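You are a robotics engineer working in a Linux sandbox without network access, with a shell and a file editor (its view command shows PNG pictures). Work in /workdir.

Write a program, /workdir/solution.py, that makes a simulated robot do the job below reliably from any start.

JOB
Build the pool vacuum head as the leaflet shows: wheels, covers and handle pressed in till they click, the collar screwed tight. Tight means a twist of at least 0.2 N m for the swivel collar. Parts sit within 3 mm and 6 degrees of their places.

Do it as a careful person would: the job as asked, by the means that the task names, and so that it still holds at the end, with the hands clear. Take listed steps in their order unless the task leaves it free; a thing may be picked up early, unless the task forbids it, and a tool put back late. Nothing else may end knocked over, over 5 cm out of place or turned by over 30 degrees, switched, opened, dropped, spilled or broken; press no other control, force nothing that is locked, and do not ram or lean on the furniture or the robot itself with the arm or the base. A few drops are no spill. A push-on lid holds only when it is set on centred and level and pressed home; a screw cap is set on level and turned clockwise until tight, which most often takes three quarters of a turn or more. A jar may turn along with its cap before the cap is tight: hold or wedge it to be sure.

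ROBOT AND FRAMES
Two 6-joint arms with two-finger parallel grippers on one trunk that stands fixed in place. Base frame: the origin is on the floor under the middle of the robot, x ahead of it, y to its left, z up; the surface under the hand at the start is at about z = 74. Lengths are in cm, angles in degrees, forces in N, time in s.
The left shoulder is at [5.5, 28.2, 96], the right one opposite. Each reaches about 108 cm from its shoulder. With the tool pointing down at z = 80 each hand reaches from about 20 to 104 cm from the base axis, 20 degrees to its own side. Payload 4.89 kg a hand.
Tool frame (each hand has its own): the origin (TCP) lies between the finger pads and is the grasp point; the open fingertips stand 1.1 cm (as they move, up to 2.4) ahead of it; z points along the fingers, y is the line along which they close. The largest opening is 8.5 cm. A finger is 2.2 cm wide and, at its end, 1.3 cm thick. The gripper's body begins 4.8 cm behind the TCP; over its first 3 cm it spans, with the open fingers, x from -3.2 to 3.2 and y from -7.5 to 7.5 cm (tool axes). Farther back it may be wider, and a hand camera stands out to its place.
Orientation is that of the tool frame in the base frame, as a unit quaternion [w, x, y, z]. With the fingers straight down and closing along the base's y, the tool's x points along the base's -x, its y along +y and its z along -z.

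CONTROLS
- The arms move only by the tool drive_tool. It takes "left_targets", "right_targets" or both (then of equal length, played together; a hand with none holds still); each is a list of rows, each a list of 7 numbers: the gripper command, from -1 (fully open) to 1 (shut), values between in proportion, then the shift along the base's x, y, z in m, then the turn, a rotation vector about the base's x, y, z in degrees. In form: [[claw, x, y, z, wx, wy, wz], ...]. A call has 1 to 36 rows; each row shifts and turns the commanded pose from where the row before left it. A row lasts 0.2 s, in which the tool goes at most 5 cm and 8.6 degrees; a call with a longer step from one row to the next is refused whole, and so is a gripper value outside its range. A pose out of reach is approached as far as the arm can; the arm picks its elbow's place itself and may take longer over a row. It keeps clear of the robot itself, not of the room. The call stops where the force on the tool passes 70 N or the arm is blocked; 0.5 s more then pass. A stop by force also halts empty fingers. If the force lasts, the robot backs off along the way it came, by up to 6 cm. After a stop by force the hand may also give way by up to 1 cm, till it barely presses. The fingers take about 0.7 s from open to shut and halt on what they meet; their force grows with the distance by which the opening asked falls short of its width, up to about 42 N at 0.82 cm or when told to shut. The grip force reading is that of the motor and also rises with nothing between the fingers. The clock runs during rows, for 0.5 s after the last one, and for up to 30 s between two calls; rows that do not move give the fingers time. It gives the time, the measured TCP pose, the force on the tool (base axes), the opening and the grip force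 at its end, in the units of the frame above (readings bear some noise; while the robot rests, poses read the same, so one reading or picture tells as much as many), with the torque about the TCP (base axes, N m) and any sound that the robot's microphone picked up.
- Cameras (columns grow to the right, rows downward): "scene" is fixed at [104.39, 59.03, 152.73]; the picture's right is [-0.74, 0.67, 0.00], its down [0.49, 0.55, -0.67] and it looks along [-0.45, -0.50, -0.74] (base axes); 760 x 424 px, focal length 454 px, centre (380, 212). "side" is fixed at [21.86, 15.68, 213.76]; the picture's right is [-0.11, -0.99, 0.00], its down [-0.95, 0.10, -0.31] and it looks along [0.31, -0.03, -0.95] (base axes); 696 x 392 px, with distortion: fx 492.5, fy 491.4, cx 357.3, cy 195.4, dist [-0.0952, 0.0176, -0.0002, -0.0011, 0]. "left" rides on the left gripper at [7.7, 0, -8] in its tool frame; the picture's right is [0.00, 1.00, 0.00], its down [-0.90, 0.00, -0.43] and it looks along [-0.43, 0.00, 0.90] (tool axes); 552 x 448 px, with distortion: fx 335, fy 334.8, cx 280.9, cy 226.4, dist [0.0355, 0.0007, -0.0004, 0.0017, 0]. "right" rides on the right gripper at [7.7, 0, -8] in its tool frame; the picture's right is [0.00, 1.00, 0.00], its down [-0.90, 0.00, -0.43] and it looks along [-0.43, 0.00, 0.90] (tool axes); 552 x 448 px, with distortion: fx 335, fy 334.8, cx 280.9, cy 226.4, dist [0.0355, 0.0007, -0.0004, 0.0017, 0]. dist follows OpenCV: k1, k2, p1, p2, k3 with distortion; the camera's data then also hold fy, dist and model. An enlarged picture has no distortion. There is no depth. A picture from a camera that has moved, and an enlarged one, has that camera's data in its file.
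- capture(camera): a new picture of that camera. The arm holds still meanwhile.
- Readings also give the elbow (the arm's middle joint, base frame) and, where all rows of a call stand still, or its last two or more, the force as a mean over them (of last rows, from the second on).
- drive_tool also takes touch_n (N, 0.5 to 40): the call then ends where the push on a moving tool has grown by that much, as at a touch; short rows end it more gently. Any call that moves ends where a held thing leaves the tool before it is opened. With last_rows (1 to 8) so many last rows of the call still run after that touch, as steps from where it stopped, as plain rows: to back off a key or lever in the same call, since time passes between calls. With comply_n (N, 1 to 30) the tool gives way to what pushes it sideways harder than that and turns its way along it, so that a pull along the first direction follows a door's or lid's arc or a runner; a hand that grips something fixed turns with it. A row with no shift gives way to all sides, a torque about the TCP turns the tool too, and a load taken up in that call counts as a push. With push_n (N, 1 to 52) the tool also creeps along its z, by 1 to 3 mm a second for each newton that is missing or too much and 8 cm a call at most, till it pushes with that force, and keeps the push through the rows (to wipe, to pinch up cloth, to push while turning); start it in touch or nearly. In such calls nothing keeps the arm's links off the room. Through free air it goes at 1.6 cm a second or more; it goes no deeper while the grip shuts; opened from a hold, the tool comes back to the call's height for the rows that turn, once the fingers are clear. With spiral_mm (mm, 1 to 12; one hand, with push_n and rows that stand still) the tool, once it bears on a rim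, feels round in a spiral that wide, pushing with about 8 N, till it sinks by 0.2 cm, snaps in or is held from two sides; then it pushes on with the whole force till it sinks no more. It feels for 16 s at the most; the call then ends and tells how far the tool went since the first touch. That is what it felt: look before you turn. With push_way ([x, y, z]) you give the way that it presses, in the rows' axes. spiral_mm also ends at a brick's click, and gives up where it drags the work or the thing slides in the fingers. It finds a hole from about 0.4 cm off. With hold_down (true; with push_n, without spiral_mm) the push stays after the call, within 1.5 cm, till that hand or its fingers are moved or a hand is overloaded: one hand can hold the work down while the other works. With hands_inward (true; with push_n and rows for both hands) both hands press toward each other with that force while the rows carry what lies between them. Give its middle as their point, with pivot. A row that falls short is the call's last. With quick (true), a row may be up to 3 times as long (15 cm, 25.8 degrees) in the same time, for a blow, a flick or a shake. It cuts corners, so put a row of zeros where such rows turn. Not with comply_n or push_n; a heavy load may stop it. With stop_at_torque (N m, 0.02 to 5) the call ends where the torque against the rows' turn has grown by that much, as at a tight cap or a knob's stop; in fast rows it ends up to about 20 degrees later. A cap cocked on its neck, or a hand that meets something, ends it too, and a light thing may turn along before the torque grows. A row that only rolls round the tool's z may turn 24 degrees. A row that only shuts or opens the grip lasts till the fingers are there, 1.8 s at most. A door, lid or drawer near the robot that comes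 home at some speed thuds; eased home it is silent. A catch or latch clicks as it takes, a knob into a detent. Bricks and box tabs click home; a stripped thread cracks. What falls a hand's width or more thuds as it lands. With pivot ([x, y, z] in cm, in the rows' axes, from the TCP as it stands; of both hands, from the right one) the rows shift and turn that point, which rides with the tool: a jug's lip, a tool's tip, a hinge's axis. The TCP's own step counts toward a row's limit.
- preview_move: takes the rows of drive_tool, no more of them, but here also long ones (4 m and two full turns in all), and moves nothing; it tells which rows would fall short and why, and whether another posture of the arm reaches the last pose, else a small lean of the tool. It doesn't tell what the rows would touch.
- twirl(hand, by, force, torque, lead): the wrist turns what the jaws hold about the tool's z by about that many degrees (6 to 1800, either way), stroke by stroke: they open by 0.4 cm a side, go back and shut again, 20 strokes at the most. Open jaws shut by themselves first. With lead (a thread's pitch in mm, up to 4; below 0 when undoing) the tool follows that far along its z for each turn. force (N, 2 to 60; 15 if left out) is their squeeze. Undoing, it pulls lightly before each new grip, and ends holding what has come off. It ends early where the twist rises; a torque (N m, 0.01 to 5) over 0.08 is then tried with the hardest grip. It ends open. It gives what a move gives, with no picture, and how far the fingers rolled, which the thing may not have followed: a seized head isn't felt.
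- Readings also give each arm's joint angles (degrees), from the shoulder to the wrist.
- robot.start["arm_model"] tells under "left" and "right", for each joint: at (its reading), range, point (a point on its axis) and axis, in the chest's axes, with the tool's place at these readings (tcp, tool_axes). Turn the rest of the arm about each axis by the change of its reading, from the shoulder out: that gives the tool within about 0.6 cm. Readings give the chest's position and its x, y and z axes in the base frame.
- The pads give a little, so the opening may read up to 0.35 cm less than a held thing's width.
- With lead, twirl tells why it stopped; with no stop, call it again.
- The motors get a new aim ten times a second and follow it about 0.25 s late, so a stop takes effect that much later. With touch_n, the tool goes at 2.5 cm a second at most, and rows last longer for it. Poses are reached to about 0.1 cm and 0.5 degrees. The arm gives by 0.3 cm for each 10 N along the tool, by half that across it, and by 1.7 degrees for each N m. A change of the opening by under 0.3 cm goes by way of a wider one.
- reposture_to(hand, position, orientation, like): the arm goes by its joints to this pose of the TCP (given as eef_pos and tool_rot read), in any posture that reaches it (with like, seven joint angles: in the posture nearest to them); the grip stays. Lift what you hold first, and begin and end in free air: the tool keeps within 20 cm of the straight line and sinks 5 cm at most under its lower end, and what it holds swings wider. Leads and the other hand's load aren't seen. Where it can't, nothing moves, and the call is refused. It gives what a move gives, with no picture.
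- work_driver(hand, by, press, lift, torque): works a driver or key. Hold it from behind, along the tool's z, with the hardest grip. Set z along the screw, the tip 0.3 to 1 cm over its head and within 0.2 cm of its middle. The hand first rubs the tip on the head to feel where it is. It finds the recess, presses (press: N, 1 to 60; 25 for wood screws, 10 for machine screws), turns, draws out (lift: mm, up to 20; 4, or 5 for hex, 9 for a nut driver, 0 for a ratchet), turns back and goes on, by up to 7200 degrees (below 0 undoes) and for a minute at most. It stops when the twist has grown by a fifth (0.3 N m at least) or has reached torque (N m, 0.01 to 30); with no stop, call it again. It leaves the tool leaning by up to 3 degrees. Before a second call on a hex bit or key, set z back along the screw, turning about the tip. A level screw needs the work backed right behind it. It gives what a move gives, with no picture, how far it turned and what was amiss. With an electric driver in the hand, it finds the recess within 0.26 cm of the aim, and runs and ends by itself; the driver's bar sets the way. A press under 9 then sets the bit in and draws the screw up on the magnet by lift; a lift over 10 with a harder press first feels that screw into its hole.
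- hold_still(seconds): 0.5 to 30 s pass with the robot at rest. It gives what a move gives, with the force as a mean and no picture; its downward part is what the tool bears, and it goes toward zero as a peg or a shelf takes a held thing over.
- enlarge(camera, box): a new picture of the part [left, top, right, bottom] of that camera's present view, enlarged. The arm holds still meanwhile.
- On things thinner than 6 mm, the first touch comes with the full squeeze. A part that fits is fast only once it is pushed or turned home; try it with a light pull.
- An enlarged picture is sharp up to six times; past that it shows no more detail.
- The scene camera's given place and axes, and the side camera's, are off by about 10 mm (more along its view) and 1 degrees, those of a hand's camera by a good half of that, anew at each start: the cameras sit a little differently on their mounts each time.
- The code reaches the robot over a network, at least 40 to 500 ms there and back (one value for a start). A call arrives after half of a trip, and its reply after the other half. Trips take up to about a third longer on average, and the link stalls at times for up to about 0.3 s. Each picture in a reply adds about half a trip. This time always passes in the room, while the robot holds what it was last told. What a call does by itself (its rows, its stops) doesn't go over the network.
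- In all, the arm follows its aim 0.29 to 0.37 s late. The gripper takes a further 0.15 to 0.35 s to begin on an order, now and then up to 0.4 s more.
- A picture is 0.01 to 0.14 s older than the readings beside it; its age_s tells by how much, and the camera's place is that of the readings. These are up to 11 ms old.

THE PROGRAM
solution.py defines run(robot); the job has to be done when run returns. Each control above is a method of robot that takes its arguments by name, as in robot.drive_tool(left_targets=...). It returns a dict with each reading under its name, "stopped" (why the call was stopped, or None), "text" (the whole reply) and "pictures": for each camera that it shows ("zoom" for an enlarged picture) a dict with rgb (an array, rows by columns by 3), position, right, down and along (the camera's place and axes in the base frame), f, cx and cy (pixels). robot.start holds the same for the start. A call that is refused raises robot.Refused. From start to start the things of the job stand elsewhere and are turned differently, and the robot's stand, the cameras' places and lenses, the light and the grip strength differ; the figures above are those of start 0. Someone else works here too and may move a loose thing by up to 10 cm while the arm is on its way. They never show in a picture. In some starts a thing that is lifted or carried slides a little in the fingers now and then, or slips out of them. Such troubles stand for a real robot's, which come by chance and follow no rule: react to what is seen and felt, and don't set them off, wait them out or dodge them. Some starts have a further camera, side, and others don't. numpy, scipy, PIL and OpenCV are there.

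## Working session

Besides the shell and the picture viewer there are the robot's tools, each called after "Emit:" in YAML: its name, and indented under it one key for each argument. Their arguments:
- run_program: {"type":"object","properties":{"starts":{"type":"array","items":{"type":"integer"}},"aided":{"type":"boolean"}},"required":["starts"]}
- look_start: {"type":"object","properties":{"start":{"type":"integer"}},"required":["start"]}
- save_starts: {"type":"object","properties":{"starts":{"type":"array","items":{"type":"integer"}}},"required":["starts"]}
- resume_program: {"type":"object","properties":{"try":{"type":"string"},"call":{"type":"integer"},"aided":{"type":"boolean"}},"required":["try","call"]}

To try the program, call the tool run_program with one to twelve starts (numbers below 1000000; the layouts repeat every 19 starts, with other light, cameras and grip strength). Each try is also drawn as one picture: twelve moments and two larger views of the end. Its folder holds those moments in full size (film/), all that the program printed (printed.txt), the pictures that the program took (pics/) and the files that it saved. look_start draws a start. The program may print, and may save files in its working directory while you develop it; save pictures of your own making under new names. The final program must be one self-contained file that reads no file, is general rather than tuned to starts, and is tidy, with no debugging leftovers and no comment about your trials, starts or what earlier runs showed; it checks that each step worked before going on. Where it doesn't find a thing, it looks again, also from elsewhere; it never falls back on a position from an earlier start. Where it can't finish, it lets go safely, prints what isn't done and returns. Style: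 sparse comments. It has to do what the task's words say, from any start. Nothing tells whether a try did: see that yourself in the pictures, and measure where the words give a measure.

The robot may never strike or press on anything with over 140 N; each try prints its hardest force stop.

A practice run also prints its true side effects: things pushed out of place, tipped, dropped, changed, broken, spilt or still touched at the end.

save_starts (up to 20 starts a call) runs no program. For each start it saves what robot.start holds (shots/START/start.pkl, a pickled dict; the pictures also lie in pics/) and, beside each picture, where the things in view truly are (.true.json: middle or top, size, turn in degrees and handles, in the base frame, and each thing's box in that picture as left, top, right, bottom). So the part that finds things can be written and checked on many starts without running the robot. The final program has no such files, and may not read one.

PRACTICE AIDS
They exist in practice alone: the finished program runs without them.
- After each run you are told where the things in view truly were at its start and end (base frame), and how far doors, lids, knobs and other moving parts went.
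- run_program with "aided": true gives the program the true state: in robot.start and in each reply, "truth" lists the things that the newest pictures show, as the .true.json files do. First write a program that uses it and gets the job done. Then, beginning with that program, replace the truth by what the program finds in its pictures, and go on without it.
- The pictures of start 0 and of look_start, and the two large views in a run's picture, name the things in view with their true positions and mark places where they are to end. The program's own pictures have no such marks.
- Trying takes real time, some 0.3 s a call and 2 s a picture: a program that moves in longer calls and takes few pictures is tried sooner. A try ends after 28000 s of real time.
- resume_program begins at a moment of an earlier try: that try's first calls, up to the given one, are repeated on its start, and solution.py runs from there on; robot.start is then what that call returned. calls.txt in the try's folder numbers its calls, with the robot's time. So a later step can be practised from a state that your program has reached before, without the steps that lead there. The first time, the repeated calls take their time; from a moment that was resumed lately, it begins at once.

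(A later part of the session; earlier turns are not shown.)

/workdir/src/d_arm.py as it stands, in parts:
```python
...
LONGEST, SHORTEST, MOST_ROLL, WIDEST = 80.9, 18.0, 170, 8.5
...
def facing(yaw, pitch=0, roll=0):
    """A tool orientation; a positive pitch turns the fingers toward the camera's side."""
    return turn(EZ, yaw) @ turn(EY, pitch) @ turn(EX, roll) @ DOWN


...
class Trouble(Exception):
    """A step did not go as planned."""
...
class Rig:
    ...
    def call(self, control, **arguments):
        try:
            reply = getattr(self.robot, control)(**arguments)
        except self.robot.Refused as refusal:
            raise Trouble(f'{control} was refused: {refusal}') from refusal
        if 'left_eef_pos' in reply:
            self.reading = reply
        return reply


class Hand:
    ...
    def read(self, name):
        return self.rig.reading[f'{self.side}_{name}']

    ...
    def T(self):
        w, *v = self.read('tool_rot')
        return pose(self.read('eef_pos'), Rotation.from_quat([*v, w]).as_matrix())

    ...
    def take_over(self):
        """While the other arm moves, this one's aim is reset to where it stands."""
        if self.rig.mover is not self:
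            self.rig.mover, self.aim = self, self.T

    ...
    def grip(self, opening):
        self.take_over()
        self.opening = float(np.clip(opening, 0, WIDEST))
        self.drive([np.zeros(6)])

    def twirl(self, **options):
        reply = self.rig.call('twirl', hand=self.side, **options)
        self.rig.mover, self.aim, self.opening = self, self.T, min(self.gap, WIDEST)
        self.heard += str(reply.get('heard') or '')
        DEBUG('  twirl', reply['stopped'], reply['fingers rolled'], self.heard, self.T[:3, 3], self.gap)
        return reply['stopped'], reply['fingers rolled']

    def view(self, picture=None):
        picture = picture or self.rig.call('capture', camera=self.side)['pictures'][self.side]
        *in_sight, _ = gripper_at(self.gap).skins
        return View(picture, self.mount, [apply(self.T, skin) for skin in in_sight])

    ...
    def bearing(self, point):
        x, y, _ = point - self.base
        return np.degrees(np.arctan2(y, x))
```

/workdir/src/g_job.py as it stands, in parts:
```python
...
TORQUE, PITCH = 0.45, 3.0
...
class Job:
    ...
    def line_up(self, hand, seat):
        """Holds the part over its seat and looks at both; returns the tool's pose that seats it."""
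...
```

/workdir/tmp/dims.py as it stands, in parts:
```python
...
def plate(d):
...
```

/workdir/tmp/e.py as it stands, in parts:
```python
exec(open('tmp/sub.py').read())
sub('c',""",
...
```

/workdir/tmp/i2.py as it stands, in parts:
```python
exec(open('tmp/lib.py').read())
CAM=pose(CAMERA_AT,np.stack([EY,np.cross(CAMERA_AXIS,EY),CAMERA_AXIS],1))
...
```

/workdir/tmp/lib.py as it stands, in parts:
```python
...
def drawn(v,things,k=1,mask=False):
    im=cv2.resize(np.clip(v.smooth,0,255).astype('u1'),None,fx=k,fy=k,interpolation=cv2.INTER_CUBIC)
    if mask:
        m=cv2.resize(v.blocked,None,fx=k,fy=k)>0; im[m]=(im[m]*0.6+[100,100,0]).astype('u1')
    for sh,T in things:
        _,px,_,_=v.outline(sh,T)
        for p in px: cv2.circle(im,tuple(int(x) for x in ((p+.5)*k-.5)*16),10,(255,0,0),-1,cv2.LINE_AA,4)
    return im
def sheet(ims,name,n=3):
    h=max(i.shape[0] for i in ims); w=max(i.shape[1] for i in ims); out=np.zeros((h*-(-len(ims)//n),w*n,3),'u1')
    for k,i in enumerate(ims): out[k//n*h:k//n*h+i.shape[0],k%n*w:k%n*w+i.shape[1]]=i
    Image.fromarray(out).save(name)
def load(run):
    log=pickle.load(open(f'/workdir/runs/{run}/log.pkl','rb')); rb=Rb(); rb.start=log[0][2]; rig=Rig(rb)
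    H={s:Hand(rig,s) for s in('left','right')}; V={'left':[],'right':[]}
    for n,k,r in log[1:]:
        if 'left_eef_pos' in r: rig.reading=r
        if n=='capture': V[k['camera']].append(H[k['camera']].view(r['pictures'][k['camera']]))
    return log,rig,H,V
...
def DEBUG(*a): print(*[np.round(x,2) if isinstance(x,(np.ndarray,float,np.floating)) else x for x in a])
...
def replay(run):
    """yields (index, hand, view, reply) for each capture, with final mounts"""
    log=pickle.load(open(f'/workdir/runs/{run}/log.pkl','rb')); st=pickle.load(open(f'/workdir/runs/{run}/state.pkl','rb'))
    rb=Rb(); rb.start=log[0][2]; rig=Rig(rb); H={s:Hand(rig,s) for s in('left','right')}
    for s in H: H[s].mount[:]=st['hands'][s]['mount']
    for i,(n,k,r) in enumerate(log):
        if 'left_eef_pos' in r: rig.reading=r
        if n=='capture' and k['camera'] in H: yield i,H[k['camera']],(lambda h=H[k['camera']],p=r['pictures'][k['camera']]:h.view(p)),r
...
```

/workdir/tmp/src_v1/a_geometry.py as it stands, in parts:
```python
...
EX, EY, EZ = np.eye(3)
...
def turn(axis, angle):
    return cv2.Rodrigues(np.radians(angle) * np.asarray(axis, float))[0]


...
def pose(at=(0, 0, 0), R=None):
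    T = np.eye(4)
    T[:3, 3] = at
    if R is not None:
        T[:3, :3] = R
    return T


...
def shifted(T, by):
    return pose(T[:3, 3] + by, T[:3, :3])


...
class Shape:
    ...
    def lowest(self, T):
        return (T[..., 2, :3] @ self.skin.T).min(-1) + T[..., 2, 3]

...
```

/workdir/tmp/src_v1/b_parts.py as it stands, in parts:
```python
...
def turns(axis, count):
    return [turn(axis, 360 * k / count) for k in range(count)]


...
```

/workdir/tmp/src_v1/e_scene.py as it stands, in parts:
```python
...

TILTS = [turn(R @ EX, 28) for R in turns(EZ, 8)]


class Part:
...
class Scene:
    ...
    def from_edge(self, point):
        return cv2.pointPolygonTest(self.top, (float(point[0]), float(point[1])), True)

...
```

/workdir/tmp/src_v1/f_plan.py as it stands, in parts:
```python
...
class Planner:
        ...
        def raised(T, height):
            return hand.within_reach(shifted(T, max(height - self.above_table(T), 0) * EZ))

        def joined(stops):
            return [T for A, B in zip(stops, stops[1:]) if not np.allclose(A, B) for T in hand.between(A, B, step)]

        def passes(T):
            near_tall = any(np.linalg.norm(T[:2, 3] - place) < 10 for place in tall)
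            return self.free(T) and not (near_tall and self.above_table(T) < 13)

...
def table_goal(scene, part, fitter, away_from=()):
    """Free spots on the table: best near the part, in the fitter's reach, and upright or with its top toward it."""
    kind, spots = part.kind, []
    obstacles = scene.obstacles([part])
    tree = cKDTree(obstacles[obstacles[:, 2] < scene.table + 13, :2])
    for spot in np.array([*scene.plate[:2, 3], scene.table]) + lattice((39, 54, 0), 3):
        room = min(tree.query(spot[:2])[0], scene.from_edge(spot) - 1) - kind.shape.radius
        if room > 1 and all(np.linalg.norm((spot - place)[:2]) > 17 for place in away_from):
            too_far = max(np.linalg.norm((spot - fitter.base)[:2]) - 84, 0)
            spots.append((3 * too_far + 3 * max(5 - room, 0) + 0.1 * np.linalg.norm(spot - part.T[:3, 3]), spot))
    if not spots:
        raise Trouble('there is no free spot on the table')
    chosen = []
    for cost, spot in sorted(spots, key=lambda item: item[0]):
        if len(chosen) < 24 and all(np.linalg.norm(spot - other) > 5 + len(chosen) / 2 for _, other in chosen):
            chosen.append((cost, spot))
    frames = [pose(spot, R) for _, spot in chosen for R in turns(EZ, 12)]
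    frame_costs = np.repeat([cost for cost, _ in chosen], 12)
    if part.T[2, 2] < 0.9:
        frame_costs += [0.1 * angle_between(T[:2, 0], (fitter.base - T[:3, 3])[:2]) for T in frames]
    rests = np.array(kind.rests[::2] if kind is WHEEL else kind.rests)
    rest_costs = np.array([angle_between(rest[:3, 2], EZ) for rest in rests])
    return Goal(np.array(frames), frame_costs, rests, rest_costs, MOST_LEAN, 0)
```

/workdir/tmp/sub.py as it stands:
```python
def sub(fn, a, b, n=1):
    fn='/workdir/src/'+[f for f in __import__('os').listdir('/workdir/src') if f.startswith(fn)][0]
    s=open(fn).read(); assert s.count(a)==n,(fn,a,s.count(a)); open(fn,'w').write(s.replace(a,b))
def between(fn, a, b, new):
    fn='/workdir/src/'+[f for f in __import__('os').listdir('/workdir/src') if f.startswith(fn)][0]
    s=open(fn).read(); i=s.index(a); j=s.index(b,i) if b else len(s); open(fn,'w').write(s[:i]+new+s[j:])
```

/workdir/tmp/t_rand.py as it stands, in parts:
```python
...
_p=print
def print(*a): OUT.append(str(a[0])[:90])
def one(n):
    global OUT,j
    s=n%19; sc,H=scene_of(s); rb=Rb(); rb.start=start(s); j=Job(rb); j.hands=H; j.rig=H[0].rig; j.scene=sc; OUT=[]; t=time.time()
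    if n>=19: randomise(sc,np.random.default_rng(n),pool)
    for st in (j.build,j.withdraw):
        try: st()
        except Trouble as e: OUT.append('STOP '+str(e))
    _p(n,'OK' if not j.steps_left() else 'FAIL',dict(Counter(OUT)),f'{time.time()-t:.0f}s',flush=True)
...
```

View /workdir/tmp/sheet.png

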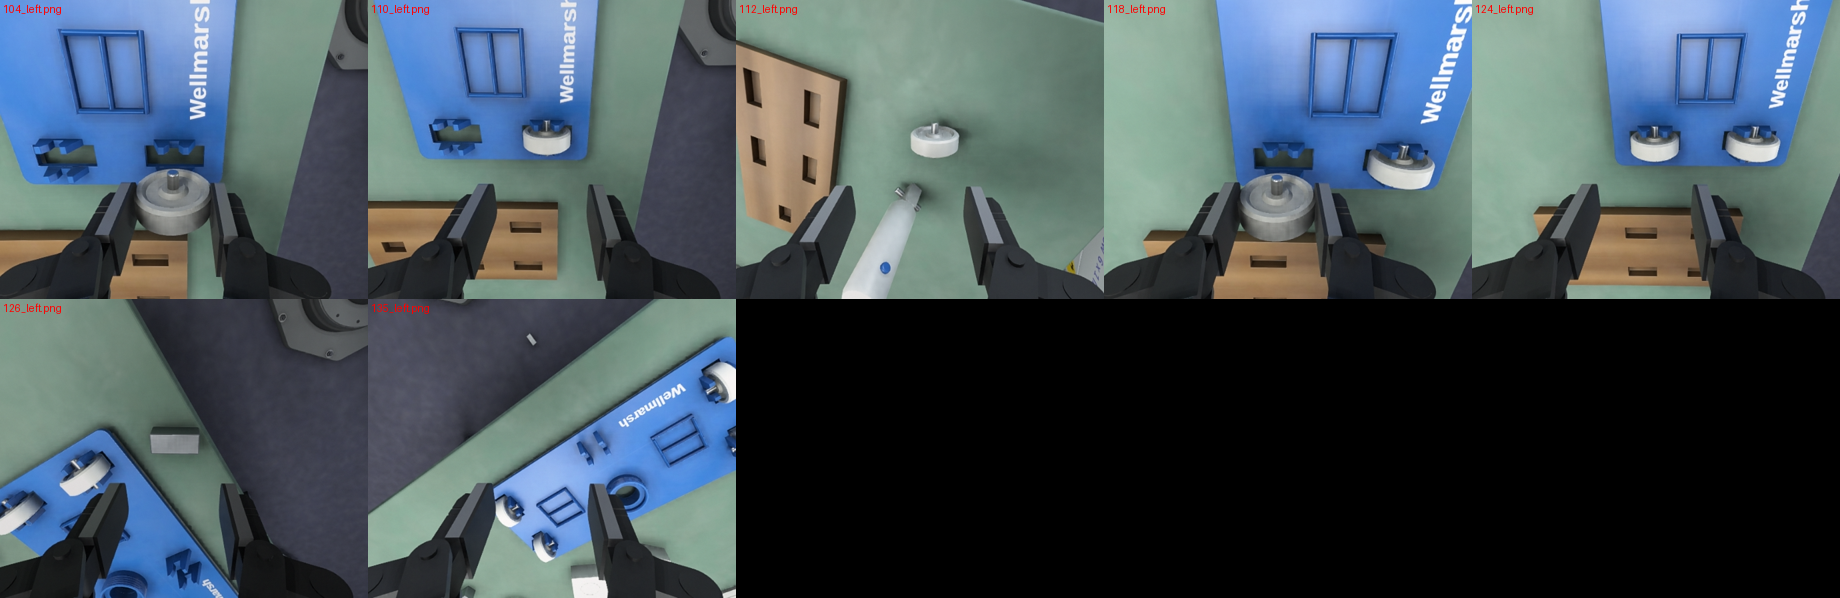

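```bash
cd /workdir && cat > tmp/slips.py <<'E'
import pickle,glob,re,numpy as np,sys,os
np.set_printoptions(suppress=True,legacy='1.25')
for f in sorted(glob.glob('runs/0[01]*/debug.txt')+glob.glob('runs/0[2-9]*/debug.txt')):
    if f[5:8]<sys.argv[1]: continue
    L=open(f).read().split('\n')
    hits=[i for i,l in enumerate(L) if l.startswith('!!') and ('left the tool' in l or 'slipped' in l) and 'call' in l]
    if not hits: continue
    log=pickle.load(open(f.replace('debug.txt','log.pkl'),'rb'))
    for i in hits:
        c=int(L[i].split('call')[-1])-1; n,k,r=log[c]
        s='left' if 'left_targets' in k else 'right'
        j=c-1
        while s+'_eef_pos' not in log[j][2]: j-=1
        pick=[l for l in L[:i] if ' cost ' in l][-1]
        print(f.split('/')[1],pick.split(' cost')[0],'| from',np.round(log[j][2][s+'_eef_pos'],0),'stop at',np.round(r.get(s+'_eef_pos',0),0),r.get('heard') or '')
        for l in L[i+1:i+8]:
            if l.startswith('seed'): print('       ',l[:70])
            else: break
E
python3 tmp/slips.py 012
```

```text
013_start6 cover right [ 90.34 -33.04  75.14] | from [ 90. -33.  77.] stop at [ 83. -15.  83.] 
        seed [ 88.11 -28.01] 2 [(0.62, 'cover'), (0.62, 'cover'), (0.42, 'cove
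013_start8 swivel right [90.35 -0.42 76.02] | from [90. -1. 77.] stop at [79. -2. 91.] thud
        seed [91.83  0.81] 2 [(0.65, 'swivel'), (0.39, 'swivel'), (0.29, 'swiv
016_start20 wheel left [84.97 25.1  76.05] | from [85. 25. 78.] stop at [80. 25. 91.] 
        seed [85.   25.17] 3 [(0.54, 'wheel'), (0.54, 'wheel'), (0.24, 'wheel'
016_start20 weight right [ 77.66 -14.17  74.95] | from [ 78. -14.  77.] stop at [68. -7. 83.] 
        seed [ 75.45 -12.69] 3 [(0.68, 'weight'), (0.67, 'weight'), (0.21, 'we
016_start35 wheel left [93.88 34.18 76.03] | from [94. 34. 78.] stop at [89. 22. 91.] thud
        seed [93.79 34.27] 3 [(0.52, 'wheel'), (0.52, 'wheel'), (0.27, 'wheel'
016_start35 wheel left [93.81 34.28 76.03] | from [87. 22. 84.] stop at [86. 43. 90.] 
        seed [93.39 35.98] 2 [(0.66, 'handle'), (0.49, 'handle'), (0.47, 'hand
016_start35 weight left [61.67 -3.43 74.93] | from [62. -3. 77.] stop at [75. 19. 82.] 
        seed [72.   10.96] 3 [(0.73, 'weight'), (0.72, 'weight'), (0.3, 'weigh
018_start2001 weight right [ 69.81 -34.12  74.97] | from [ 70. -34.  77.] stop at [75.  1. 83.] 
        seed [ 66.06 -14.96] 3 [(0.66, 'weight'), (0.66, 'weight'), (0.15, 'we
018_start2006 wheel left [60.73 30.98 75.98] | from [61. 31. 78.] stop at [ 64. -23.  83.] thud
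        seed [ 63.03 -15.83] 3 [(0.53, 'wheel'), (0.49, 'wheel'), (0.44, 'whee
018_start2006 wheel left [96.09 22.2  75.98] | from [96. 22. 78.] stop at [87. 18. 91.] 
        seed [97.39 21.77] 3 [(0.51, 'wheel'), (0.49, 'wheel'), (0.28, 'wheel'
018_start2007 wheel left [91.33 39.05 75.99] | from [91. 39. 78.] stop at [70. 26. 84.] 
        seed [82.47 33.37] 3 [(0.56, 'wheel'), (0.56, 'wheel'), (0.28, 'wheel'
018_start2007 weight left [56.34 -4.37 74.89] | from [56. -4. 77.] stop at [66. 14. 83.] thud
        seed [62.15 14.16] 2 [(0.12, 'weight'), (0.09, 'weight'), (0.06, 'weig
        seed [79.17 -2.06] 1 [(0.27, 'weight'), (0.26, 'weight'), (0.11, 'weig
        seed [62.15 18.16] 3 [(0.1, 'weight'), (0.1, 'weight'), (0.09, 'weight
        seed [79.95  6.56] 3 [(0.2, 'weight'), (0.19, 'weight'), (0.17, 'weigh
        seed [97.59 -8.9 ] 1 [(0.23, 'weight'), (0.16, 'weight'), (0.04, 'weig
        seed [91.48 -3.99] 3 [(0.16, 'weight'), (0.15, 'weight'), (0.13, 'weig
        seed [62.75 14.96] 2 [(0.33, 'weight'), (0.14, 'weight'), (0.1, 'weigh
```

```bash
cd /workdir && n=$(grep -n 'would not go in' runs/018_start2002/debug.txt | cut -d: -f1); sed -n "$((n-22)),$((n+16))p" runs/018_start2002/debug.txt | cut -c1-170; cat tmp/stats.py | head -50; cat tmp/t_rand.py | head -60
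```

```text
  refine [0.72 0.72] [ 0.08 -0.06] 0.58
  gap 4.03 [-0.01  0.11  0.12]
  plate 0.77 [ 0.05 -0.04  0.  ] 0.13
  held [0.64 0.64 0.69 0.7 ] [-0.07  0.01  0.    0.   -0.    0.56] [-0.2  -0.02  0.13 -0.   -2.55  0.  ]
  lowered -0.08 [ 0.01 -0.06 -0.08] [0.7, -1.0, 0.2] 
  plate 0.75 [-0.01 -0.    0.01] -0.05
  seated weight [0.67 0.68] [0.06 0.07] [0.06 3.9 ]
weight right [ 89.13 -11.55  74.9 ] cost 11.38 lean 0.0 t 199.2 call 98
  refine [0.64 0.64] [0.09 0.05] -0.42
  gap 4.02 [ 0.02 -0.11 -0.1 ]
  plate 0.76 [-0.06  0.06  0.02] -0.08
  held [0.69 0.66 0.73 0.73] [ 0.02 -0.01 -0.   -0.   -0.   -0.74] [-0.27  0.    0.33  0.01  1.92 -0.02]
  lowered 0.34 [ 0.02 -0.06  0.34] [-0.1, -0.2, -0.1] 
  plate 0.76 [0.02 0.   0.03] 0.07
  held [0.81 0.77 0.72 0.73] [-0.03  0.03  0.   -0.01  0.   -0.19] [-0.03  0.02  0.   -0.    0.   -0.14]
  lowered 0.31 [-0.05  0.02  0.31] [0.3, -0.1, -0.5] 
  plate 0.77 [-0.01  0.03  0.02] -0.02
  held [0.76 0.73 0.71 0.71] [ 0.02 -0.02 -0.   -0.01 -0.   -0.29] [ 0.02 -0.02 -0.   -0.01 -0.   -0.29]
  lowered 0.34 [0.07 0.04 0.34] [0.4, 0.5, 0.6] 
  plate 0.74 [-0.01 -0.01  0.03] 0.01
  held [0.76 0.74 0.71 0.72] [ 0.03  0.03 -0.    0.02  0.    0.54] [ 0.03  0.03 -0.    0.02  0.    0.48]
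  lowered 0.35 [ 0.03 -0.03  0.35] [0.2, -0.1, 1.5] 
!! fitting the weight: it would not go in call 124
  held [0.74 0.71 0.7  0.71] [ 0.02 -0.04 -0.   -0.   -0.   -0.02] [ 0.02 -0.04 -0.   -0.   -0.   -0.02]
weight right [67.31 19.27 76.3 ] cost 5.43 lean 0.0 t 263.5 call 131
  refine [0.69 0.69] [-0.07 -0.03] 0.03
  gap 4.0 [-0.17 -0.12 -0.08]
  plate 0.72 [-0.   -0.01  0.03] -0.02
  held [0.71 0.69 0.71 0.69] [-0.09 -0.05 -0.   -0.    0.    0.48] [-0.13 -0.05  0.05  0.   -2.66  0.46]
  lowered -0.02 [ 0.02  0.03 -0.02] [0.6, 0.1, 0.5] 
  plate 0.71 [-0.02  0.04  0.03] -0.02
  seated weight [0.68 0.68] [0.11 0.23] [0.12 2.97]
weight right [ 64.65 -26.83  74.9 ] cost 8.51 lean 0.0 t 283.9 call 143
  refine [0.51 0.51] [0.13 0.1 ] 0.71
  gap 4.02 [ 0.07 -0.01 -0.13]
  plate 0.73 [0.03 0.03 0.02] 0.09
  held [0.7  0.67 0.72 0.73] [-0.01 -0.02  0.   -0.    0.   -0.27] [-0.12 -0.02  0.2  -0.    1.82  0.01]
  lowered -0.15 [-0.03  0.07 -0.15] [-0.6, -0.9, 1.7] 
  plate 0.68 [-0.16  0.02  0.02] 0.44
import sys,glob,re,numpy as np,collections
S=collections.defaultdict(list)
def nums(s): return [float(x) for x in re.findall(r'-?inf|-?\d+\.?\d*',s)]
for pat in sys.argv[1:]:
  for f in sorted(glob.glob(f'/workdir/runs/{pat}*/debug.txt')):
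    run=f.split('/')[-2]; kind='-'
    for l in open(f):
        w=l.split()
        if not w: continue
        if w[0] in('wheel','weight','cover','swivel','collar','handle','tighten','relay') and not l.startswith(' '): kind=w[0]
        if not l.startswith('  '): continue
        n=nums(l)
        if w[0]=='plate': S['plate',kind].append((n[0],run))
        if w[0]=='refine': S['refine',kind].append((max(n[:2]),run)); S['refine shift',kind].append((np.hypot(*n[2:4]),run))
        if w[0]=='held': S['held',kind].append((max(n[:4]),run))
        if w[0]=='lowered': S['lowered',kind].append((n[0],run))
        if w[0]=='press': S['press',kind].append((n[0],run))
        if w[0]=='seated': S['seated',w[1]].append((n[0],run)); S['seated gain',w[1]].append((n[1]-n[0],run)); S['seated off',w[1]].append((n[2],run))
        if w[0]=='collar': S['collar z',''].append((n[-1],run))
        if w[0]=='twirl': S['twirl',''].append((n[0],run))
        if w[0]=='early': S['early',kind].append((n[2],run))
for k in sorted(S):
    v=sorted(S[k]); a=[x for x,_ in v]
    print(*k,len(v),'min %.2f (%s) p10 %.2f med %.2f p90 %.2f max %.2f (%s)'%(a[0],v[0][1],a[len(a)//10],np.median(a),a[-1-len(a)//10],a[-1],v[-1][1]))
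import sys
__name__='x'; exec(open('tmp/t_plan.py').read())
_LOG=[]; DEBUG=lambda *a:0
def place(h,T):
    q=Rotation.from_matrix(T[:3,:3]).as_quat(); h.rig.reading=dict(h.rig.reading,**{h.side+'_eef_pos':list(T[:3,3]),h.side+'_tool_rot':[q[3],*q[:3]]}); h.aim=T
def follow(self,poses,**o):
    self.take_over(); path=[self.aim]+poses
    for A,B in zip(path,path[1:]):
        assert apart(A,B)<=5.001 and np.linalg.norm(turn_vector(B[:3,:3]@A[:3,:3].T))<=8.6,'row too long'
        if not self.solve(B).spare>-0.5: OUT.append('UNREACH')
    if poses: place(self,poses[-1])
Hand.follow=follow; Hand.holds=property(lambda s:s.part is not None); Hand.gap=property(lambda s:s.width if s.part else s.opening)
Hand.grip=lambda s,o:setattr(s,'opening',o); Hand.drive=lambda s,*a,**k:None
Job.look=lambda s,h:None; Job.refine=lambda *a:True; Job.see_plate=lambda *a:0; Job.see_held=lambda *a:0; Job.inspect=lambda *a:0
def lower(s,h,goal,*a): place(h,goal); return 0
Job.lower=lower; Job.press=lambda s,h:setattr(h,'heard','snap'); Job.screw=lambda s,h,g:(place(h,s.scene.plate@g),True)[1]; Job.collar_height=lambda *a:1.25
Job.find_missing=lambda *a:0; Scene.lose=lambda *a:0; Job.survey=lambda s:0
_relay=Job.relay
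def relay(s,*a,**k):
    r=_relay(s,*a,**k)
    if r: OUT.append('R'+s.scene.loose[-1].kind.name[:3]+str(k.get('margin','')))
    return r
Job.relay=relay
def gap(sc,p):
    ob=sc.obstacles([p]); ob=ob[ob[:,2]<sc.table+13]; P=apply(p.T,p.kind.shape.skin)[:,:2]
    return cKDTree(ob[:,:2]).query(P)[0].min()
def randomise(sc,rng,pool):
    parts=sc.loose; sc.loose=[]
    if rng.random()<.3: sc.plate=turned(sc.plate,turn(EZ,180))
    sc.plate=turned(sc.plate,turn(EZ,rng.normal(0,3)))
    for p in [parts[i] for i in rng.permutation(len(parts))]:
        for _ in range(400):
            d=pool[p.kind.name][rng.integers(len(pool[p.kind.name]))]+rng.normal(0,3,2)
            rest=p.kind.rests[2 if p.kind is WHEEL and rng.random()<.04 else 0]
            p.T=shifted(turned(rest,turn(EZ,rng.uniform(0,360))),np.array([*(sc.plate[:2,3]+d),sc.table]))
            inside=PLATE.distance(apply(inverse(sc.plate),np.array([[*p.T[:2,3],75.2]])))[0]<1 or any(s.distance(apply(inverse(T),np.array([[*p.T[:2,3],74.1]])))[0]<1 for s,T,_ in sc.fixtures)
            if not inside and p.T[0,3]<107 and gap(sc,p)>1.5 and sc.from_edge(p.T[:3,3])>4 and all(gap_l(T,p) for s,T,_ in sc.fixtures if s is LEAFLET): break
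        sc.loose.append(p)
def gap_l(T,p): return apply(inverse(T),p.T[:3,3])[0]<-6 or abs(apply(inverse(T),p.T[:3,3])[1])>26
if not os.path.exists('tmp/pool.pkl'):
    pool={k.name:[] for k in KINDS}; gaps=[]
    for s in range(19):
        sc,H=scene_of(s); gaps+=[gap(sc,p) for p in sc.loose]
        for p in sc.loose: pool[p.kind.name].append(p.T[:2,3]-sc.plate[:2,3])
    pickle.dump(pool,open('tmp/pool.pkl','wb')); print(np.percentile(gaps,[0,2,10,50]))
pool=pickle.load(open('tmp/pool.pkl','rb'))
_p=print
def print(*a): OUT.append(str(a[0])[:90])
def one(n):
    global OUT,j
    s=n%19; sc,H=scene_of(s); rb=Rb(); rb.start=start(s); j=Job(rb); j.hands=H; j.rig=H[0].rig; j.scene=sc; OUT=[]; t=time.time()
    if n>=19: randomise(sc,np.random.default_rng(n),pool)
    for st in (j.build,j.withdraw):
        try: st()
        except Trouble as e: OUT.append('STOP '+str(e))
    _p(n,'OK' if not j.steps_left() else 'FAIL',dict(Counter(OUT)),f'{time.time()-t:.0f}s',flush=True)
if sys.argv[0].endswith('t_rand.py'):
    for n in map(int,sys.argv[1:]): one(n)
```

```bash
cd /workdir && python3 - <<'E'
import glob,re,collections
C=collections.Counter()
for f in sorted(glob.glob('runs/01[3468]_*/debug.txt')):
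    kind=None; seq=[]
    def flush():
        if seq: C[kind,len(seq)]+=1
        if len(seq)>1: print(f.split('/')[1],kind,seq)
    for l in open(f):
        w=l.split()
        if not w: continue
        if not l.startswith(' ') and ' cost ' in l: flush(); kind=w[0]; seq=[]
        if w[0]=='lowered': seq.append(w[1])
    flush()
print(sorted(C.items()))
E
cat > tmp/i7.py <<'E'
exec(open('tmp/lib.py').read())
run='018_start2002'; st=pickle.load(open(f'runs/{run}/state.pkl','rb')); ims=[]
for i,h,vf,r in replay(run):
    if 98<=i<=150:
        v=vf(); print(i,h.gap); ims.append(drawn(v,[],2)[380:800,330:800])
sheet(ims[:12],'tmp/sheet.png',4)
E
python3 tmp/i7.py | tr '\n' ';'
```

```text
013_start10 weight ['0.4', '0.01']
013_start10 collar ['0.44', '0.45', '-0.12']
013_start6 weight ['-inf', '-0.08']
014_start0 collar ['0.59', '0.0']
014_start14 weight ['0.45', '-0.03']
014_start6 collar ['0.6', '0.04']
014_start9 weight ['0.35', '0.01']
016_start33 handle ['2.2', '0.0']
018_start2002 weight ['0.34', '0.31', '0.34', '0.35']
018_start2002 swivel ['0.23', '-0.1']
018_start2007 weight ['0.39', '0.02']
018_start2009 weight ['0.46', '-0.03']
018_start2009 weight ['0.59', '0.01']
[(('collar', 1), 35), (('collar', 2), 2), (('collar', 3), 1), (('cover', 1), 77), (('handle', 1), 33), (('handle', 2), 1), (('swivel', 1), 35), (('swivel', 2), 1), (('weight', 1), 154), (('weight', 2), 7), (('weight', 4), 1), (('wheel', 1), 155)]
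100 5.85;105 4.02;110 4.02;115 4.02;120 4.02;125 4.02;132 5.79;137 4.0;142 4.9;144 5.8;149 4.02;
```

View /workdir/tmp/sheet.png

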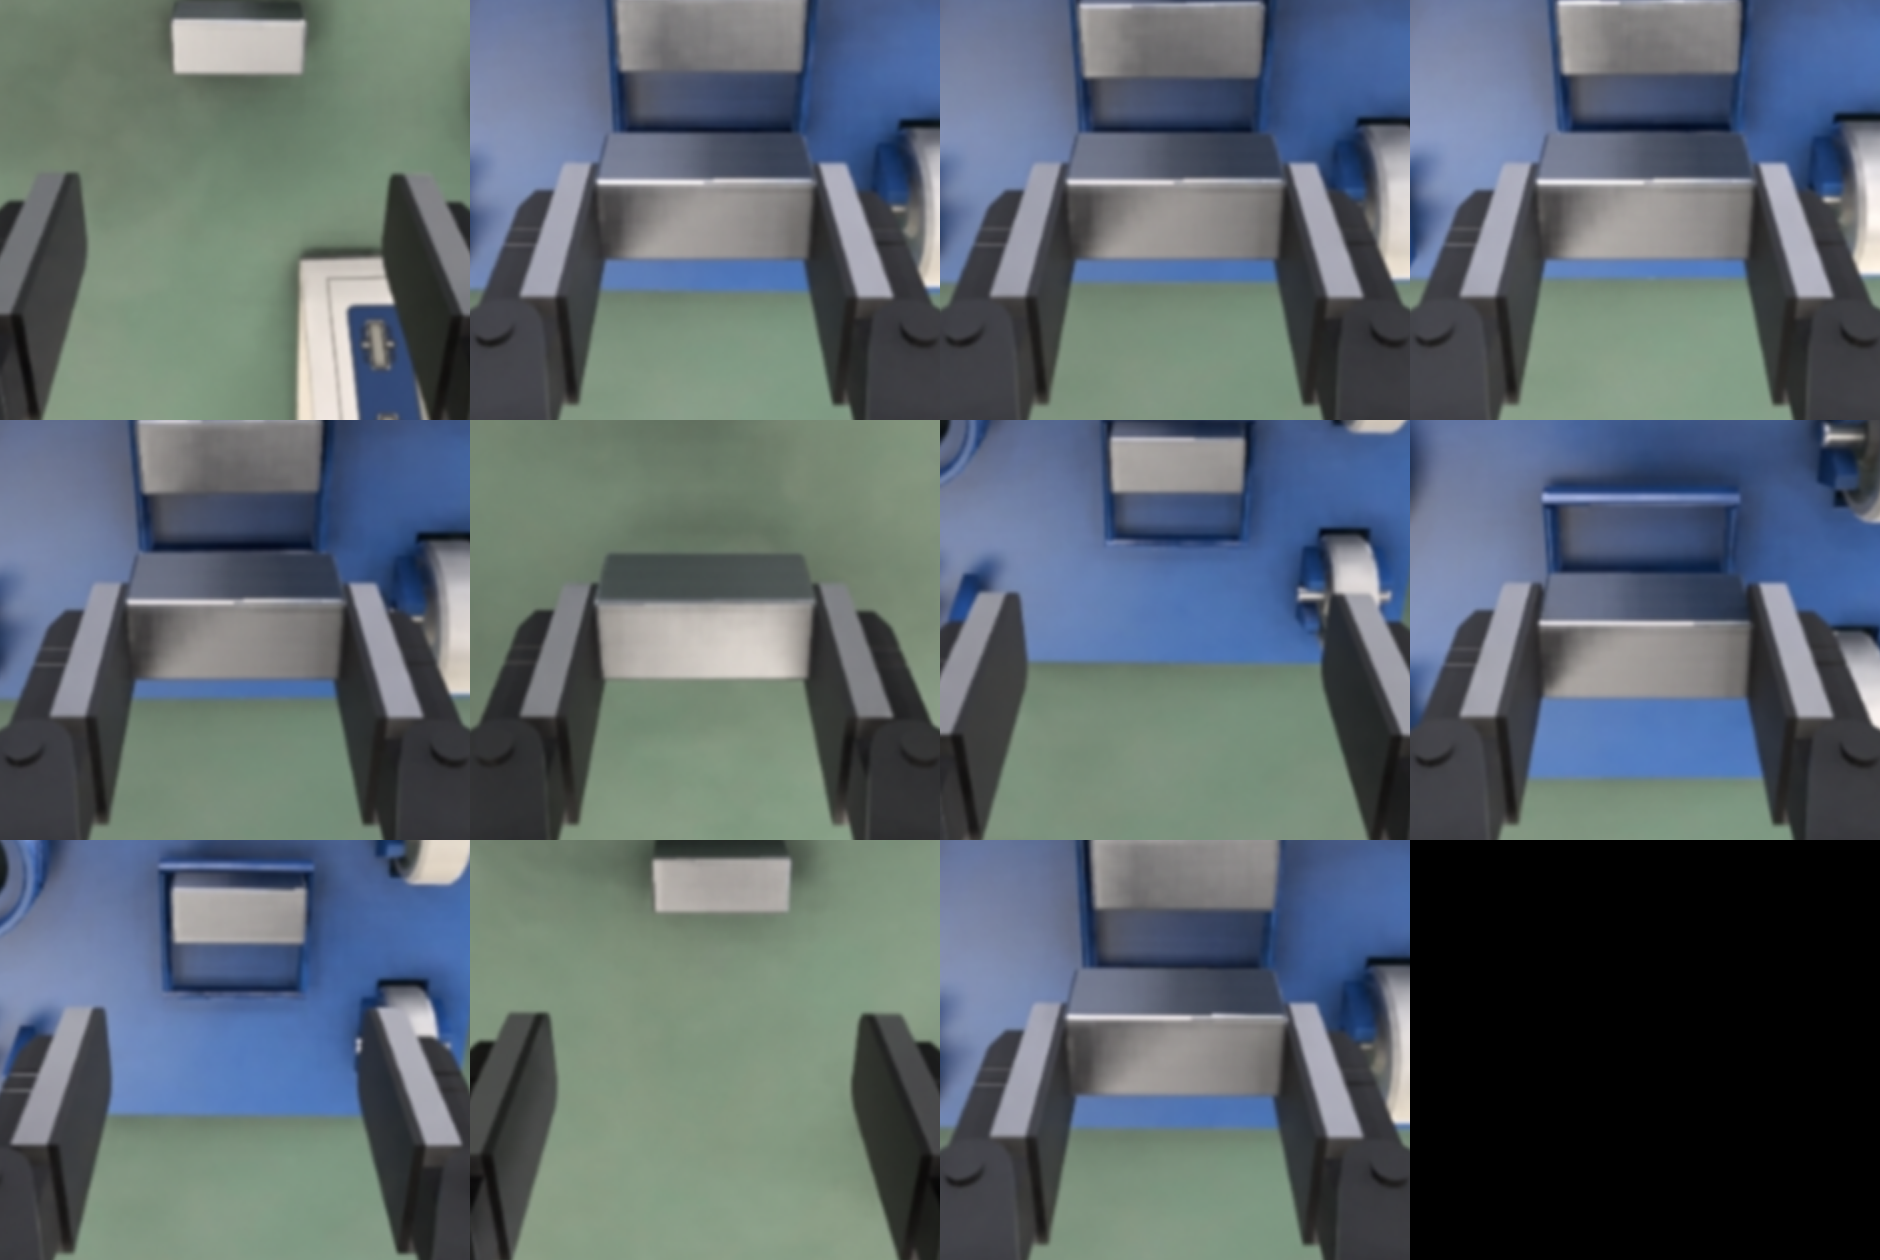

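```bash
cd /workdir && sed -n 201,205p runs/018_start2005/calls.txt && cat > solution.py <<'E'
import time
def run(robot):
    for _ in range(6):
        w=time.time()
        r=robot.twirl(hand='left',by=300,force=25,torque=0.45,lead=3.0)
        print(round(time.time()-w),r['t'],r['left_eef_pos'],r['left_joint angles'][-1],r['left_finger_gap'],r['left_ft_force'],r['right_ft_force'],r.get('right_still pressing with'),r['fingers rolled'],r.get('strokes'),r['stopped'])
        if 'torque' in str(r['stopped']): break
    r=robot.hold_still(seconds=0.5); print(sorted(r))
E
```

```text
201 410.2 s capture
202 411.8 s drive_tool
203 415.8 s drive_tool
204 491.3 s twirl
205 492.9 s drive_tool
```

Emit:
resume_program:
  try: "018_start2005"
  call: 203

```text
start 2005: the program ran to its end; ended at 503 s after 4 calls; force stops 0; side effects: vac plate is still touched; picture: runs/019_start2005/film.png
truly, at the start (base frame, cm): vacuum plate middle [72.7, 5.7, 75.8], turned -89.0 degrees; steel weight middle [74.4, -37.5, 74.9], turned 152.0 degrees; steel weight middle [76.1, -21.1, 74.9], turned 132.0 degrees; steel weight middle [86.1, -20.7, 74.9], turned 115.0 degrees; steel weight middle [90.1, -26.8, 74.9], turned -47.0 degrees; hose swivel middle [85.1, 16.3, 76.0], turned 107.0 degrees; vacuum wheel middle [83.6, 48.9, 76.0], turned 85.0 degrees; vacuum wheel middle [93.7, 20.4, 76.0], turned 25.0 degrees; vacuum wheel middle [67.5, 26.6, 76.0], turned 170.0 degrees; vacuum wheel middle [75.6, 48.6, 76.0], turned -120.0 degrees; weight cover middle [91.5, -1.9, 75.1], turned 49.0 degrees; weight cover middle [101.1, -13.7, 75.1], turned -104.0 degrees; swivel collar middle [94.6, 7.2, 74.9], turned 86.0 degrees; pole handle middle [63.8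, 36.3, 79.9], turned -92.0 degrees; parts holder middle [78.8, 36.0, 74.6], turned -90.0 degrees
truly, at the end (base frame, cm): vacuum plate middle [72.8, 5.6, 75.8], turned -89.0 degrees; steel weight middle [71.6, 13.9, 76.3], turned 91.0 degrees; steel weight middle [73.8, 14.0, 76.3], turned 91.0 degrees; steel weight middle [71.8, -2.7, 76.3], turned 91.0 degrees; steel weight middle [74.1, -2.6, 76.3], turned -89.0 degrees; hose swivel middle [75.4, 5.7, 78.5], turned 109.0 degrees; vacuum wheel middle [68.6, 19.6, 76.1], turned 91.0 degrees; vacuum wheel middle [76.6, 19.7, 76.1], turned 91.0 degrees; vacuum wheel middle [69.0, -8.4, 76.1], turned 91.0 degrees; vacuum wheel middle [77.0, -8.3, 76.1], turned -89.0 degrees; weight cover middle [72.7, 13.9, 76.5], turned 91.0 degrees; weight cover middle [72.9, -2.7, 76.5], turned -179.0 degrees; swivel collar middle [75.4, 5.7, 76.7], turned -92.0 degrees; pole handle middle [63.8, 36.3, 79.9], turned -92.0 degrees; parts holder middle [78.8, 36.0, 74.6], turned -90.0 degrees; leaflet middle [116.0, 16.4, 87.3], turned -93.0 degrees
90 434.4 [75.22, 5.63, 78.48] -116.6 7.27 [0.1, 0.2, -0.1] [-3.2, 1.5, 14.8] 15 300.0 3 None
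121 463.2 [75.23, 5.71, 78.22] -56.7 7.27 [-0.1, 0.3, -0.5] [-2.9, 0.0, 14.8] 15 300.0 3 None
164 501.8 [75.21, 5.73, 78.16] 5.7 7.27 [-0.3, 0.1, -1.5] [-2.6, -0.9, 14.3] 15 271.0 5 the twist at the wrist rose to the torque asked for
['chest axes', 'chest position', 'left_eef_pos', 'left_elbow', 'left_finger_force', 'left_finger_gap', 'left_ft_force', 'left_ft_torque', 'left_joint angles', 'left_mean force', 'left_tool_rot', 'pictures', 'right_eef_pos', 'right_elbow', 'right_finger_force', 'right_finger_gap', 'right_ft_force', 'right_ft_torque', 'right_joint angles', 'right_mean force', 'right_still pressing with', 'right_tool_rot', 'stopped', 't', 'text']
```

```bash
cd /workdir && cp tmp/final_v1.py solution.py && python3 - <<'E'
import pickle,glob
for f in sorted(glob.glob('runs/018_*/log.pkl')):
    log=pickle.load(open(f,'rb'))
    for i,(n,k,r) in enumerate(log):
        if n=='twirl':
            s=k['hand']; print(f[5:18],s,log[i-1][2][s+'_joint angles'][-1],'->',r.get(s+'_joint angles',[None])[-1],r.get('fingers rolled'),r.get('strokes'),end=' | ')
print(log[0][2]['arm_model']['left']['range'])
E
grep -n "def twirl" -A7 src/d_arm.py; grep -n "def screw" -A14 src/g_job.py; grep -n "def insert" -A24 src/g_job.py; grep -n "def route" -A28 src/f_plan.py; grep -n "def from_edge" -A3 src/e_scene.py
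```

```text
018_start1011 right 9.5 -> None None None | 018_start1011 left -2.9 -> -10.0 5.0 2 | 018_start1015 right -5.4 -> None None None | 018_start1015 left 1.4 -> -17.5 8.0 2 | 018_start2001 right 2.7 -> 22.2 898.0 8 | 018_start2002 left 4.1 -> None None None | 018_start2002 left 1.4 -> -13.4 1.0 2 | 018_start2003 right -5.5 -> None None None | 018_start2003 left 1.8 -> -7.9 0.0 2 | 018_start2004 right 7.1 -> None None None | 018_start2004 left 1.5 -> -7.6 0.0 2 | 018_start2005 left 3.2 -> -15.0 898.0 8 | 018_start2006 left 0.9 -> None None None | 018_start2006 left 0.4 -> -11.1 0.0 2 | 018_start2008 right 5.5 -> None None None | 018_start2008 right 10.0 -> 28.1 8.0 2 | 018_start2009 right -0.4 -> 24.4 909.0 8 | 018_start2010 left -2.0 -> None None None | 018_start2010 right 9.4 -> 13.1 0.0 2 | [[-170.0, 170.0], [-95.0, 112.0], [0.0, 0.0], [2.0, 164.0], [-66.0, 273.0], [-170.0, 170.0], [-175.0, 175.0]]
172:    def twirl(self, **options):
173-        reply = self.rig.call('twirl', hand=self.side, **options)
174-        self.rig.mover, self.aim, self.opening = self, self.T, min(self.gap, WIDEST)
175-        self.heard += str(reply.get('heard') or '')
176-        DEBUG('  twirl', reply['stopped'], reply['fingers rolled'], self.heard, self.T[:3, 3], self.gap)
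177-        return reply['stopped'], reply['fingers rolled']
178-
179-    def view(self, picture=None):
364:    def screw(self, hand, grasp):
365-        """Turns the collar, with the grasp given in the plate's frame; True where the twist rose as it should."""
366-        self.see_plate(self.look(hand))
367-        goal = self.scene.plate @ grasp
368-        hand.go(above(goal, 4.5), 2)
369-        if self.lower(hand, goal, 4.5, 0.3) > 0.2:
370-            raise Trouble('the fingers met something on the way down')
371-        stopped, _ = hand.twirl(by=1200, force=25, torque=TORQUE, lead=PITCH)
372-        return 'torque' in str(stopped)
373-
374-    def collar_height(self, hand, collar):
375-        scene = self.scene
376-        view, bias = self.view_of_seat(hand, collar.T)
377-        others, heights = scene.on_plate([collar]), np.arange(COLLAR_TIGHT - 0.2, COLLAR_SET_ON + 0.3, 0.05)
378-        scores = [agreement(COLLAR.shape, scene.plate @ pose((*BOSS, z + bias)), [view], others) for z in heights]
324:    def insert(self, hand, seat):
325-        kind = hand.part.kind
326-        for _ in range(4):
327-            goal = self.line_up(hand, seat)
328-            hand.heard = ''
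329-            if hand.go(above(goal, kind.rise + 0.4), 0.5, touch_n=TOUCH):
330-                DEBUG('  early touch', hand.T[:3, 3] - goal[:3, 3])
331-                continue
332-            high = self.lower(hand, goal, kind.rise + 0.4, 0.14, 0.6)
333-            DEBUG('  lowered', high, hand.T[:3, 3] - goal[:3, 3], hand.read('ft_force'), hand.heard)
334-            if kind.clicks and -0.6 < high < 0.9:
335-                self.press(hand)
336-            if 'snap' in hand.heard:
337-                return
338-            if not hand.holds:
339-                raise Trouble('it slipped out')
340-            if not kind.clicks and -0.3 < high < 0.17:
341-                return
342-            self.back_off(hand, goal[2, 3] + kind.rise + 0.6 - hand.T[2, 3])
343-        self.scene.loosen(self.scene.unfastened(seat))
344-        raise Trouble('it would not go in')
345-
346-    def mount(self, plan, seat):
347-        self.pick(plan)
348-        self.insert(plan.hand, seat)
123:    def route(self, goal):
124-        """Poses that raise the hand, take it over everything as low as is safe, and lower it to the goal."""
125-        hand = self.hand
126-        step = 3.5 if hand.part else 4.8
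127-        tall = [part.T[:2, 3] for part in self.scene.loose if part.kind is HANDLE]
128-
129-        def raised(T, height):
130-            return hand.within_reach(shifted(T, max(height - self.above_table(T), 0) * EZ))
131-
132-        def joined(stops):
133-            return [T for A, B in zip(stops, stops[1:]) if not np.allclose(A, B) for T in hand.between(A, B, step)]
134-
135-        def passes(T):
136-            near_tall = any(np.linalg.norm(T[:2, 3] - place) < 10 for place in tall)
137-            return self.free(T) and not (near_tall and self.above_table(T) < 13)
138-
139-        hand.take_over()
140-        near_side = self.scene.plate[:3, 3] - 8 * EX
141-        for hubs in ([], [pose(near_side, facing(hand.bearing(near_side)))]):
142-            for height in (6, 8.5, 13.5, 22, 33)[0 if hand.part else 2:]:
143-                stops = [raised(T, height) for T in (hand.aim, *hubs, goal)]
144-                if all(passes(T) for T in joined(stops)):
145-                    return joined([hand.aim, *stops, goal])
146-        raise Trouble('there is no clear way')
147-
148-    def rest_on_plate(self):
149-        """A tool pose with the shut fingertips on this hand's end of the plate, leaning away from the middle."""
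150-        plate, poses, costs = self.scene.plate, [], []
151-        end = np.sign(plate[:3, 0] @ (self.hand.base - plate[:3, 3]))
93:    def from_edge(self, point):
94-        return cv2.pointPolygonTest(self.top, (float(point[0]), float(point[1])), True)
95-
96-    def overhangs(self, points):
```

```bash
cd /workdir && python3 - <<'E'
exec(open('tmp/sub.py').read())
sub('d_','''        except self.robot.Refused as refusal:
''','''        except self.robot.Refused as refusal:
            self.mover = None
            if control != 'hold_still':
                self.call('hold_still', seconds=0.5)  # a call may be broken off midway
''')
between('d_','    def twirl(self, **options):','    def view(self','''    def twirl(self, **options):
        """Returns why it stopped, if it did; the fingers end open."""
        try:
            reply = self.rig.call('twirl', hand=self.side, **options)
        except Trouble:
            self.grip(self.opening)
            raise
        self.rig.mover, self.aim, self.opening = self, self.T, min(self.gap, WIDEST)
        DEBUG('  twirl', reply['stopped'], reply['fingers rolled'], self.T[:3, 3], self.gap, self.read('joint angles')[-1])
        return str(reply['stopped'])

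''')
sub('g_','''        stopped, _ = hand.twirl(by=1200, force=25, torque=TORQUE, lead=PITCH)
        return 'torque' in str(stopped)
''','''        return any('torque' in hand.twirl(by=300, force=25, torque=TORQUE, lead=PITCH) for _ in range(4))
''')
sub('g_','''        for _ in range(4):
            goal = self.line_up(hand, seat)
''','''        for nudge in (0, 0, 0.12, -0.12):
            goal = self.line_up(hand, seat)
            goal = shifted(goal, nudge * goal[:3, 0] * [1, 1, 0])
''')
sub('e_','''    def overhangs(self, points):''','''    def inward(self, point):
        """The shift that takes a point well away from the table's edges."""
        low, high = self.top.min(0)[0] + EDGE_ROOM, self.top.max(0)[0] - EDGE_ROOM
        return np.r_[np.clip(point[:2], low, high) - point[:2], 0]

    def overhangs(self, points):''')
sub('e_','''TILTS = [turn(R @ EX, 28) for R in turns(EZ, 8)]
''','''TILTS = [turn(R @ EX, 28) for R in turns(EZ, 8)]
EDGE_ROOM = 14
''')
between('f_','''        hand.take_over()
        near_side''','''        raise Trouble('there is no clear way')''','''        hand.take_over()
        near_side = self.scene.plate[:3, 3] - 8 * EX
        ways = [(3, []), (40, [pose(near_side, facing(hand.bearing(near_side)))])]
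        if hand.part:  # a part is carried over the table, not along its edge
            most = np.linalg.norm((goal - hand.aim)[:2, 3]) / 2
            ways.append((0, [shifted(T, self.scene.inward(T[:3, 3]).clip(-most, most)) for T in (hand.aim, goal)]))
        heights = (6, 8.5, 13.5, 22, 33)[0 if hand.part else 2:]
        choices = [(cost + height, height, hubs) for cost, hubs in ways for height in heights]
        for _, height, hubs in sorted(choices, key=lambda choice: choice[0]):
            stops = [raised(T, height) for T in (hand.aim, *hubs, goal)]
            if all(passes(T) for T in joined(stops)):
                return joined([hand.aim, *stops, goal])
''')
sub('f_','''            spots.append((3 * too_far + 3 * max(5 - room, 0) + 0.1 * np.linalg.norm(spot - part.T[:3, 3]), spot))''',
'''            exposed = 3 * max(5 - room, 0) + 0.7 * np.linalg.norm(scene.inward(spot))
            spots.append((3 * too_far + exposed + 0.1 * np.linalg.norm(spot - part.T[:3, 3]), spot))''')
E
cat > tmp/t_edge.py <<'E'
exec(open('tmp/t_rand.py').read().split("if sys.argv[0]")[0])
_f=Hand.follow; ED=[]
def follow2(self,poses,**o):
    if self.part and len(poses)>3:
        ED.extend((j.scene.from_edge((T@self.part.T)[:3,3]),self.part.kind.shape.lowest(T@self.part.T)-j.scene.table) for T in poses)
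    _f(self,poses,**o)
Hand.follow=follow2
for n in map(int,sys.argv[1:]): one(n)
E_=np.array(ED); _p('rows',len(E_),'within 8/10/12 cm of the edge',[(E_[:,0]<d).sum() for d in(8,10,12)],'higher than 7/10',[(E_[:,1]>h).sum() for h in(7,10)])
E
(OMP_NUM_THREADS=1 python3 tmp/t_edge.py 0 1 2 3 4 5 6 7 8 9 > tmp/o1.txt 2>&1 &  OMP_NUM_THREADS=1 python3 tmp/t_edge.py 10 11 12 13 14 15 16 17 18 > tmp/o2.txt 2>&1; wait); cat tmp/o1.txt tmp/o2.txt
```

```text
0 OK {} 10s
1 OK {'Rcov': 1} 13s
2 OK {} 8s
3 OK {'Rhan': 1} 11s
4 OK {} 7s
5 OK {} 12s
6 OK {'Rwhe': 1} 11s
7 OK {} 7s
8 OK {} 9s
9 OK {} 8s
rows 2155 within 8/10/12 cm of the edge [106, 175, 332] higher than 7/10 [437, 235]
10 OK {'Rcov': 1} 7s
11 OK {} 11s
12 OK {} 7s
13 OK {} 8s
14 OK {} 17s
15 OK {} 7s
16 OK {'Rhan': 1} 16s
17 OK {} 10s
18 OK {'Rwhe': 3, 'Rhan': 1} 35s
rows 1988 within 8/10/12 cm of the edge [108, 215, 334] higher than 7/10 [408, 196]
```

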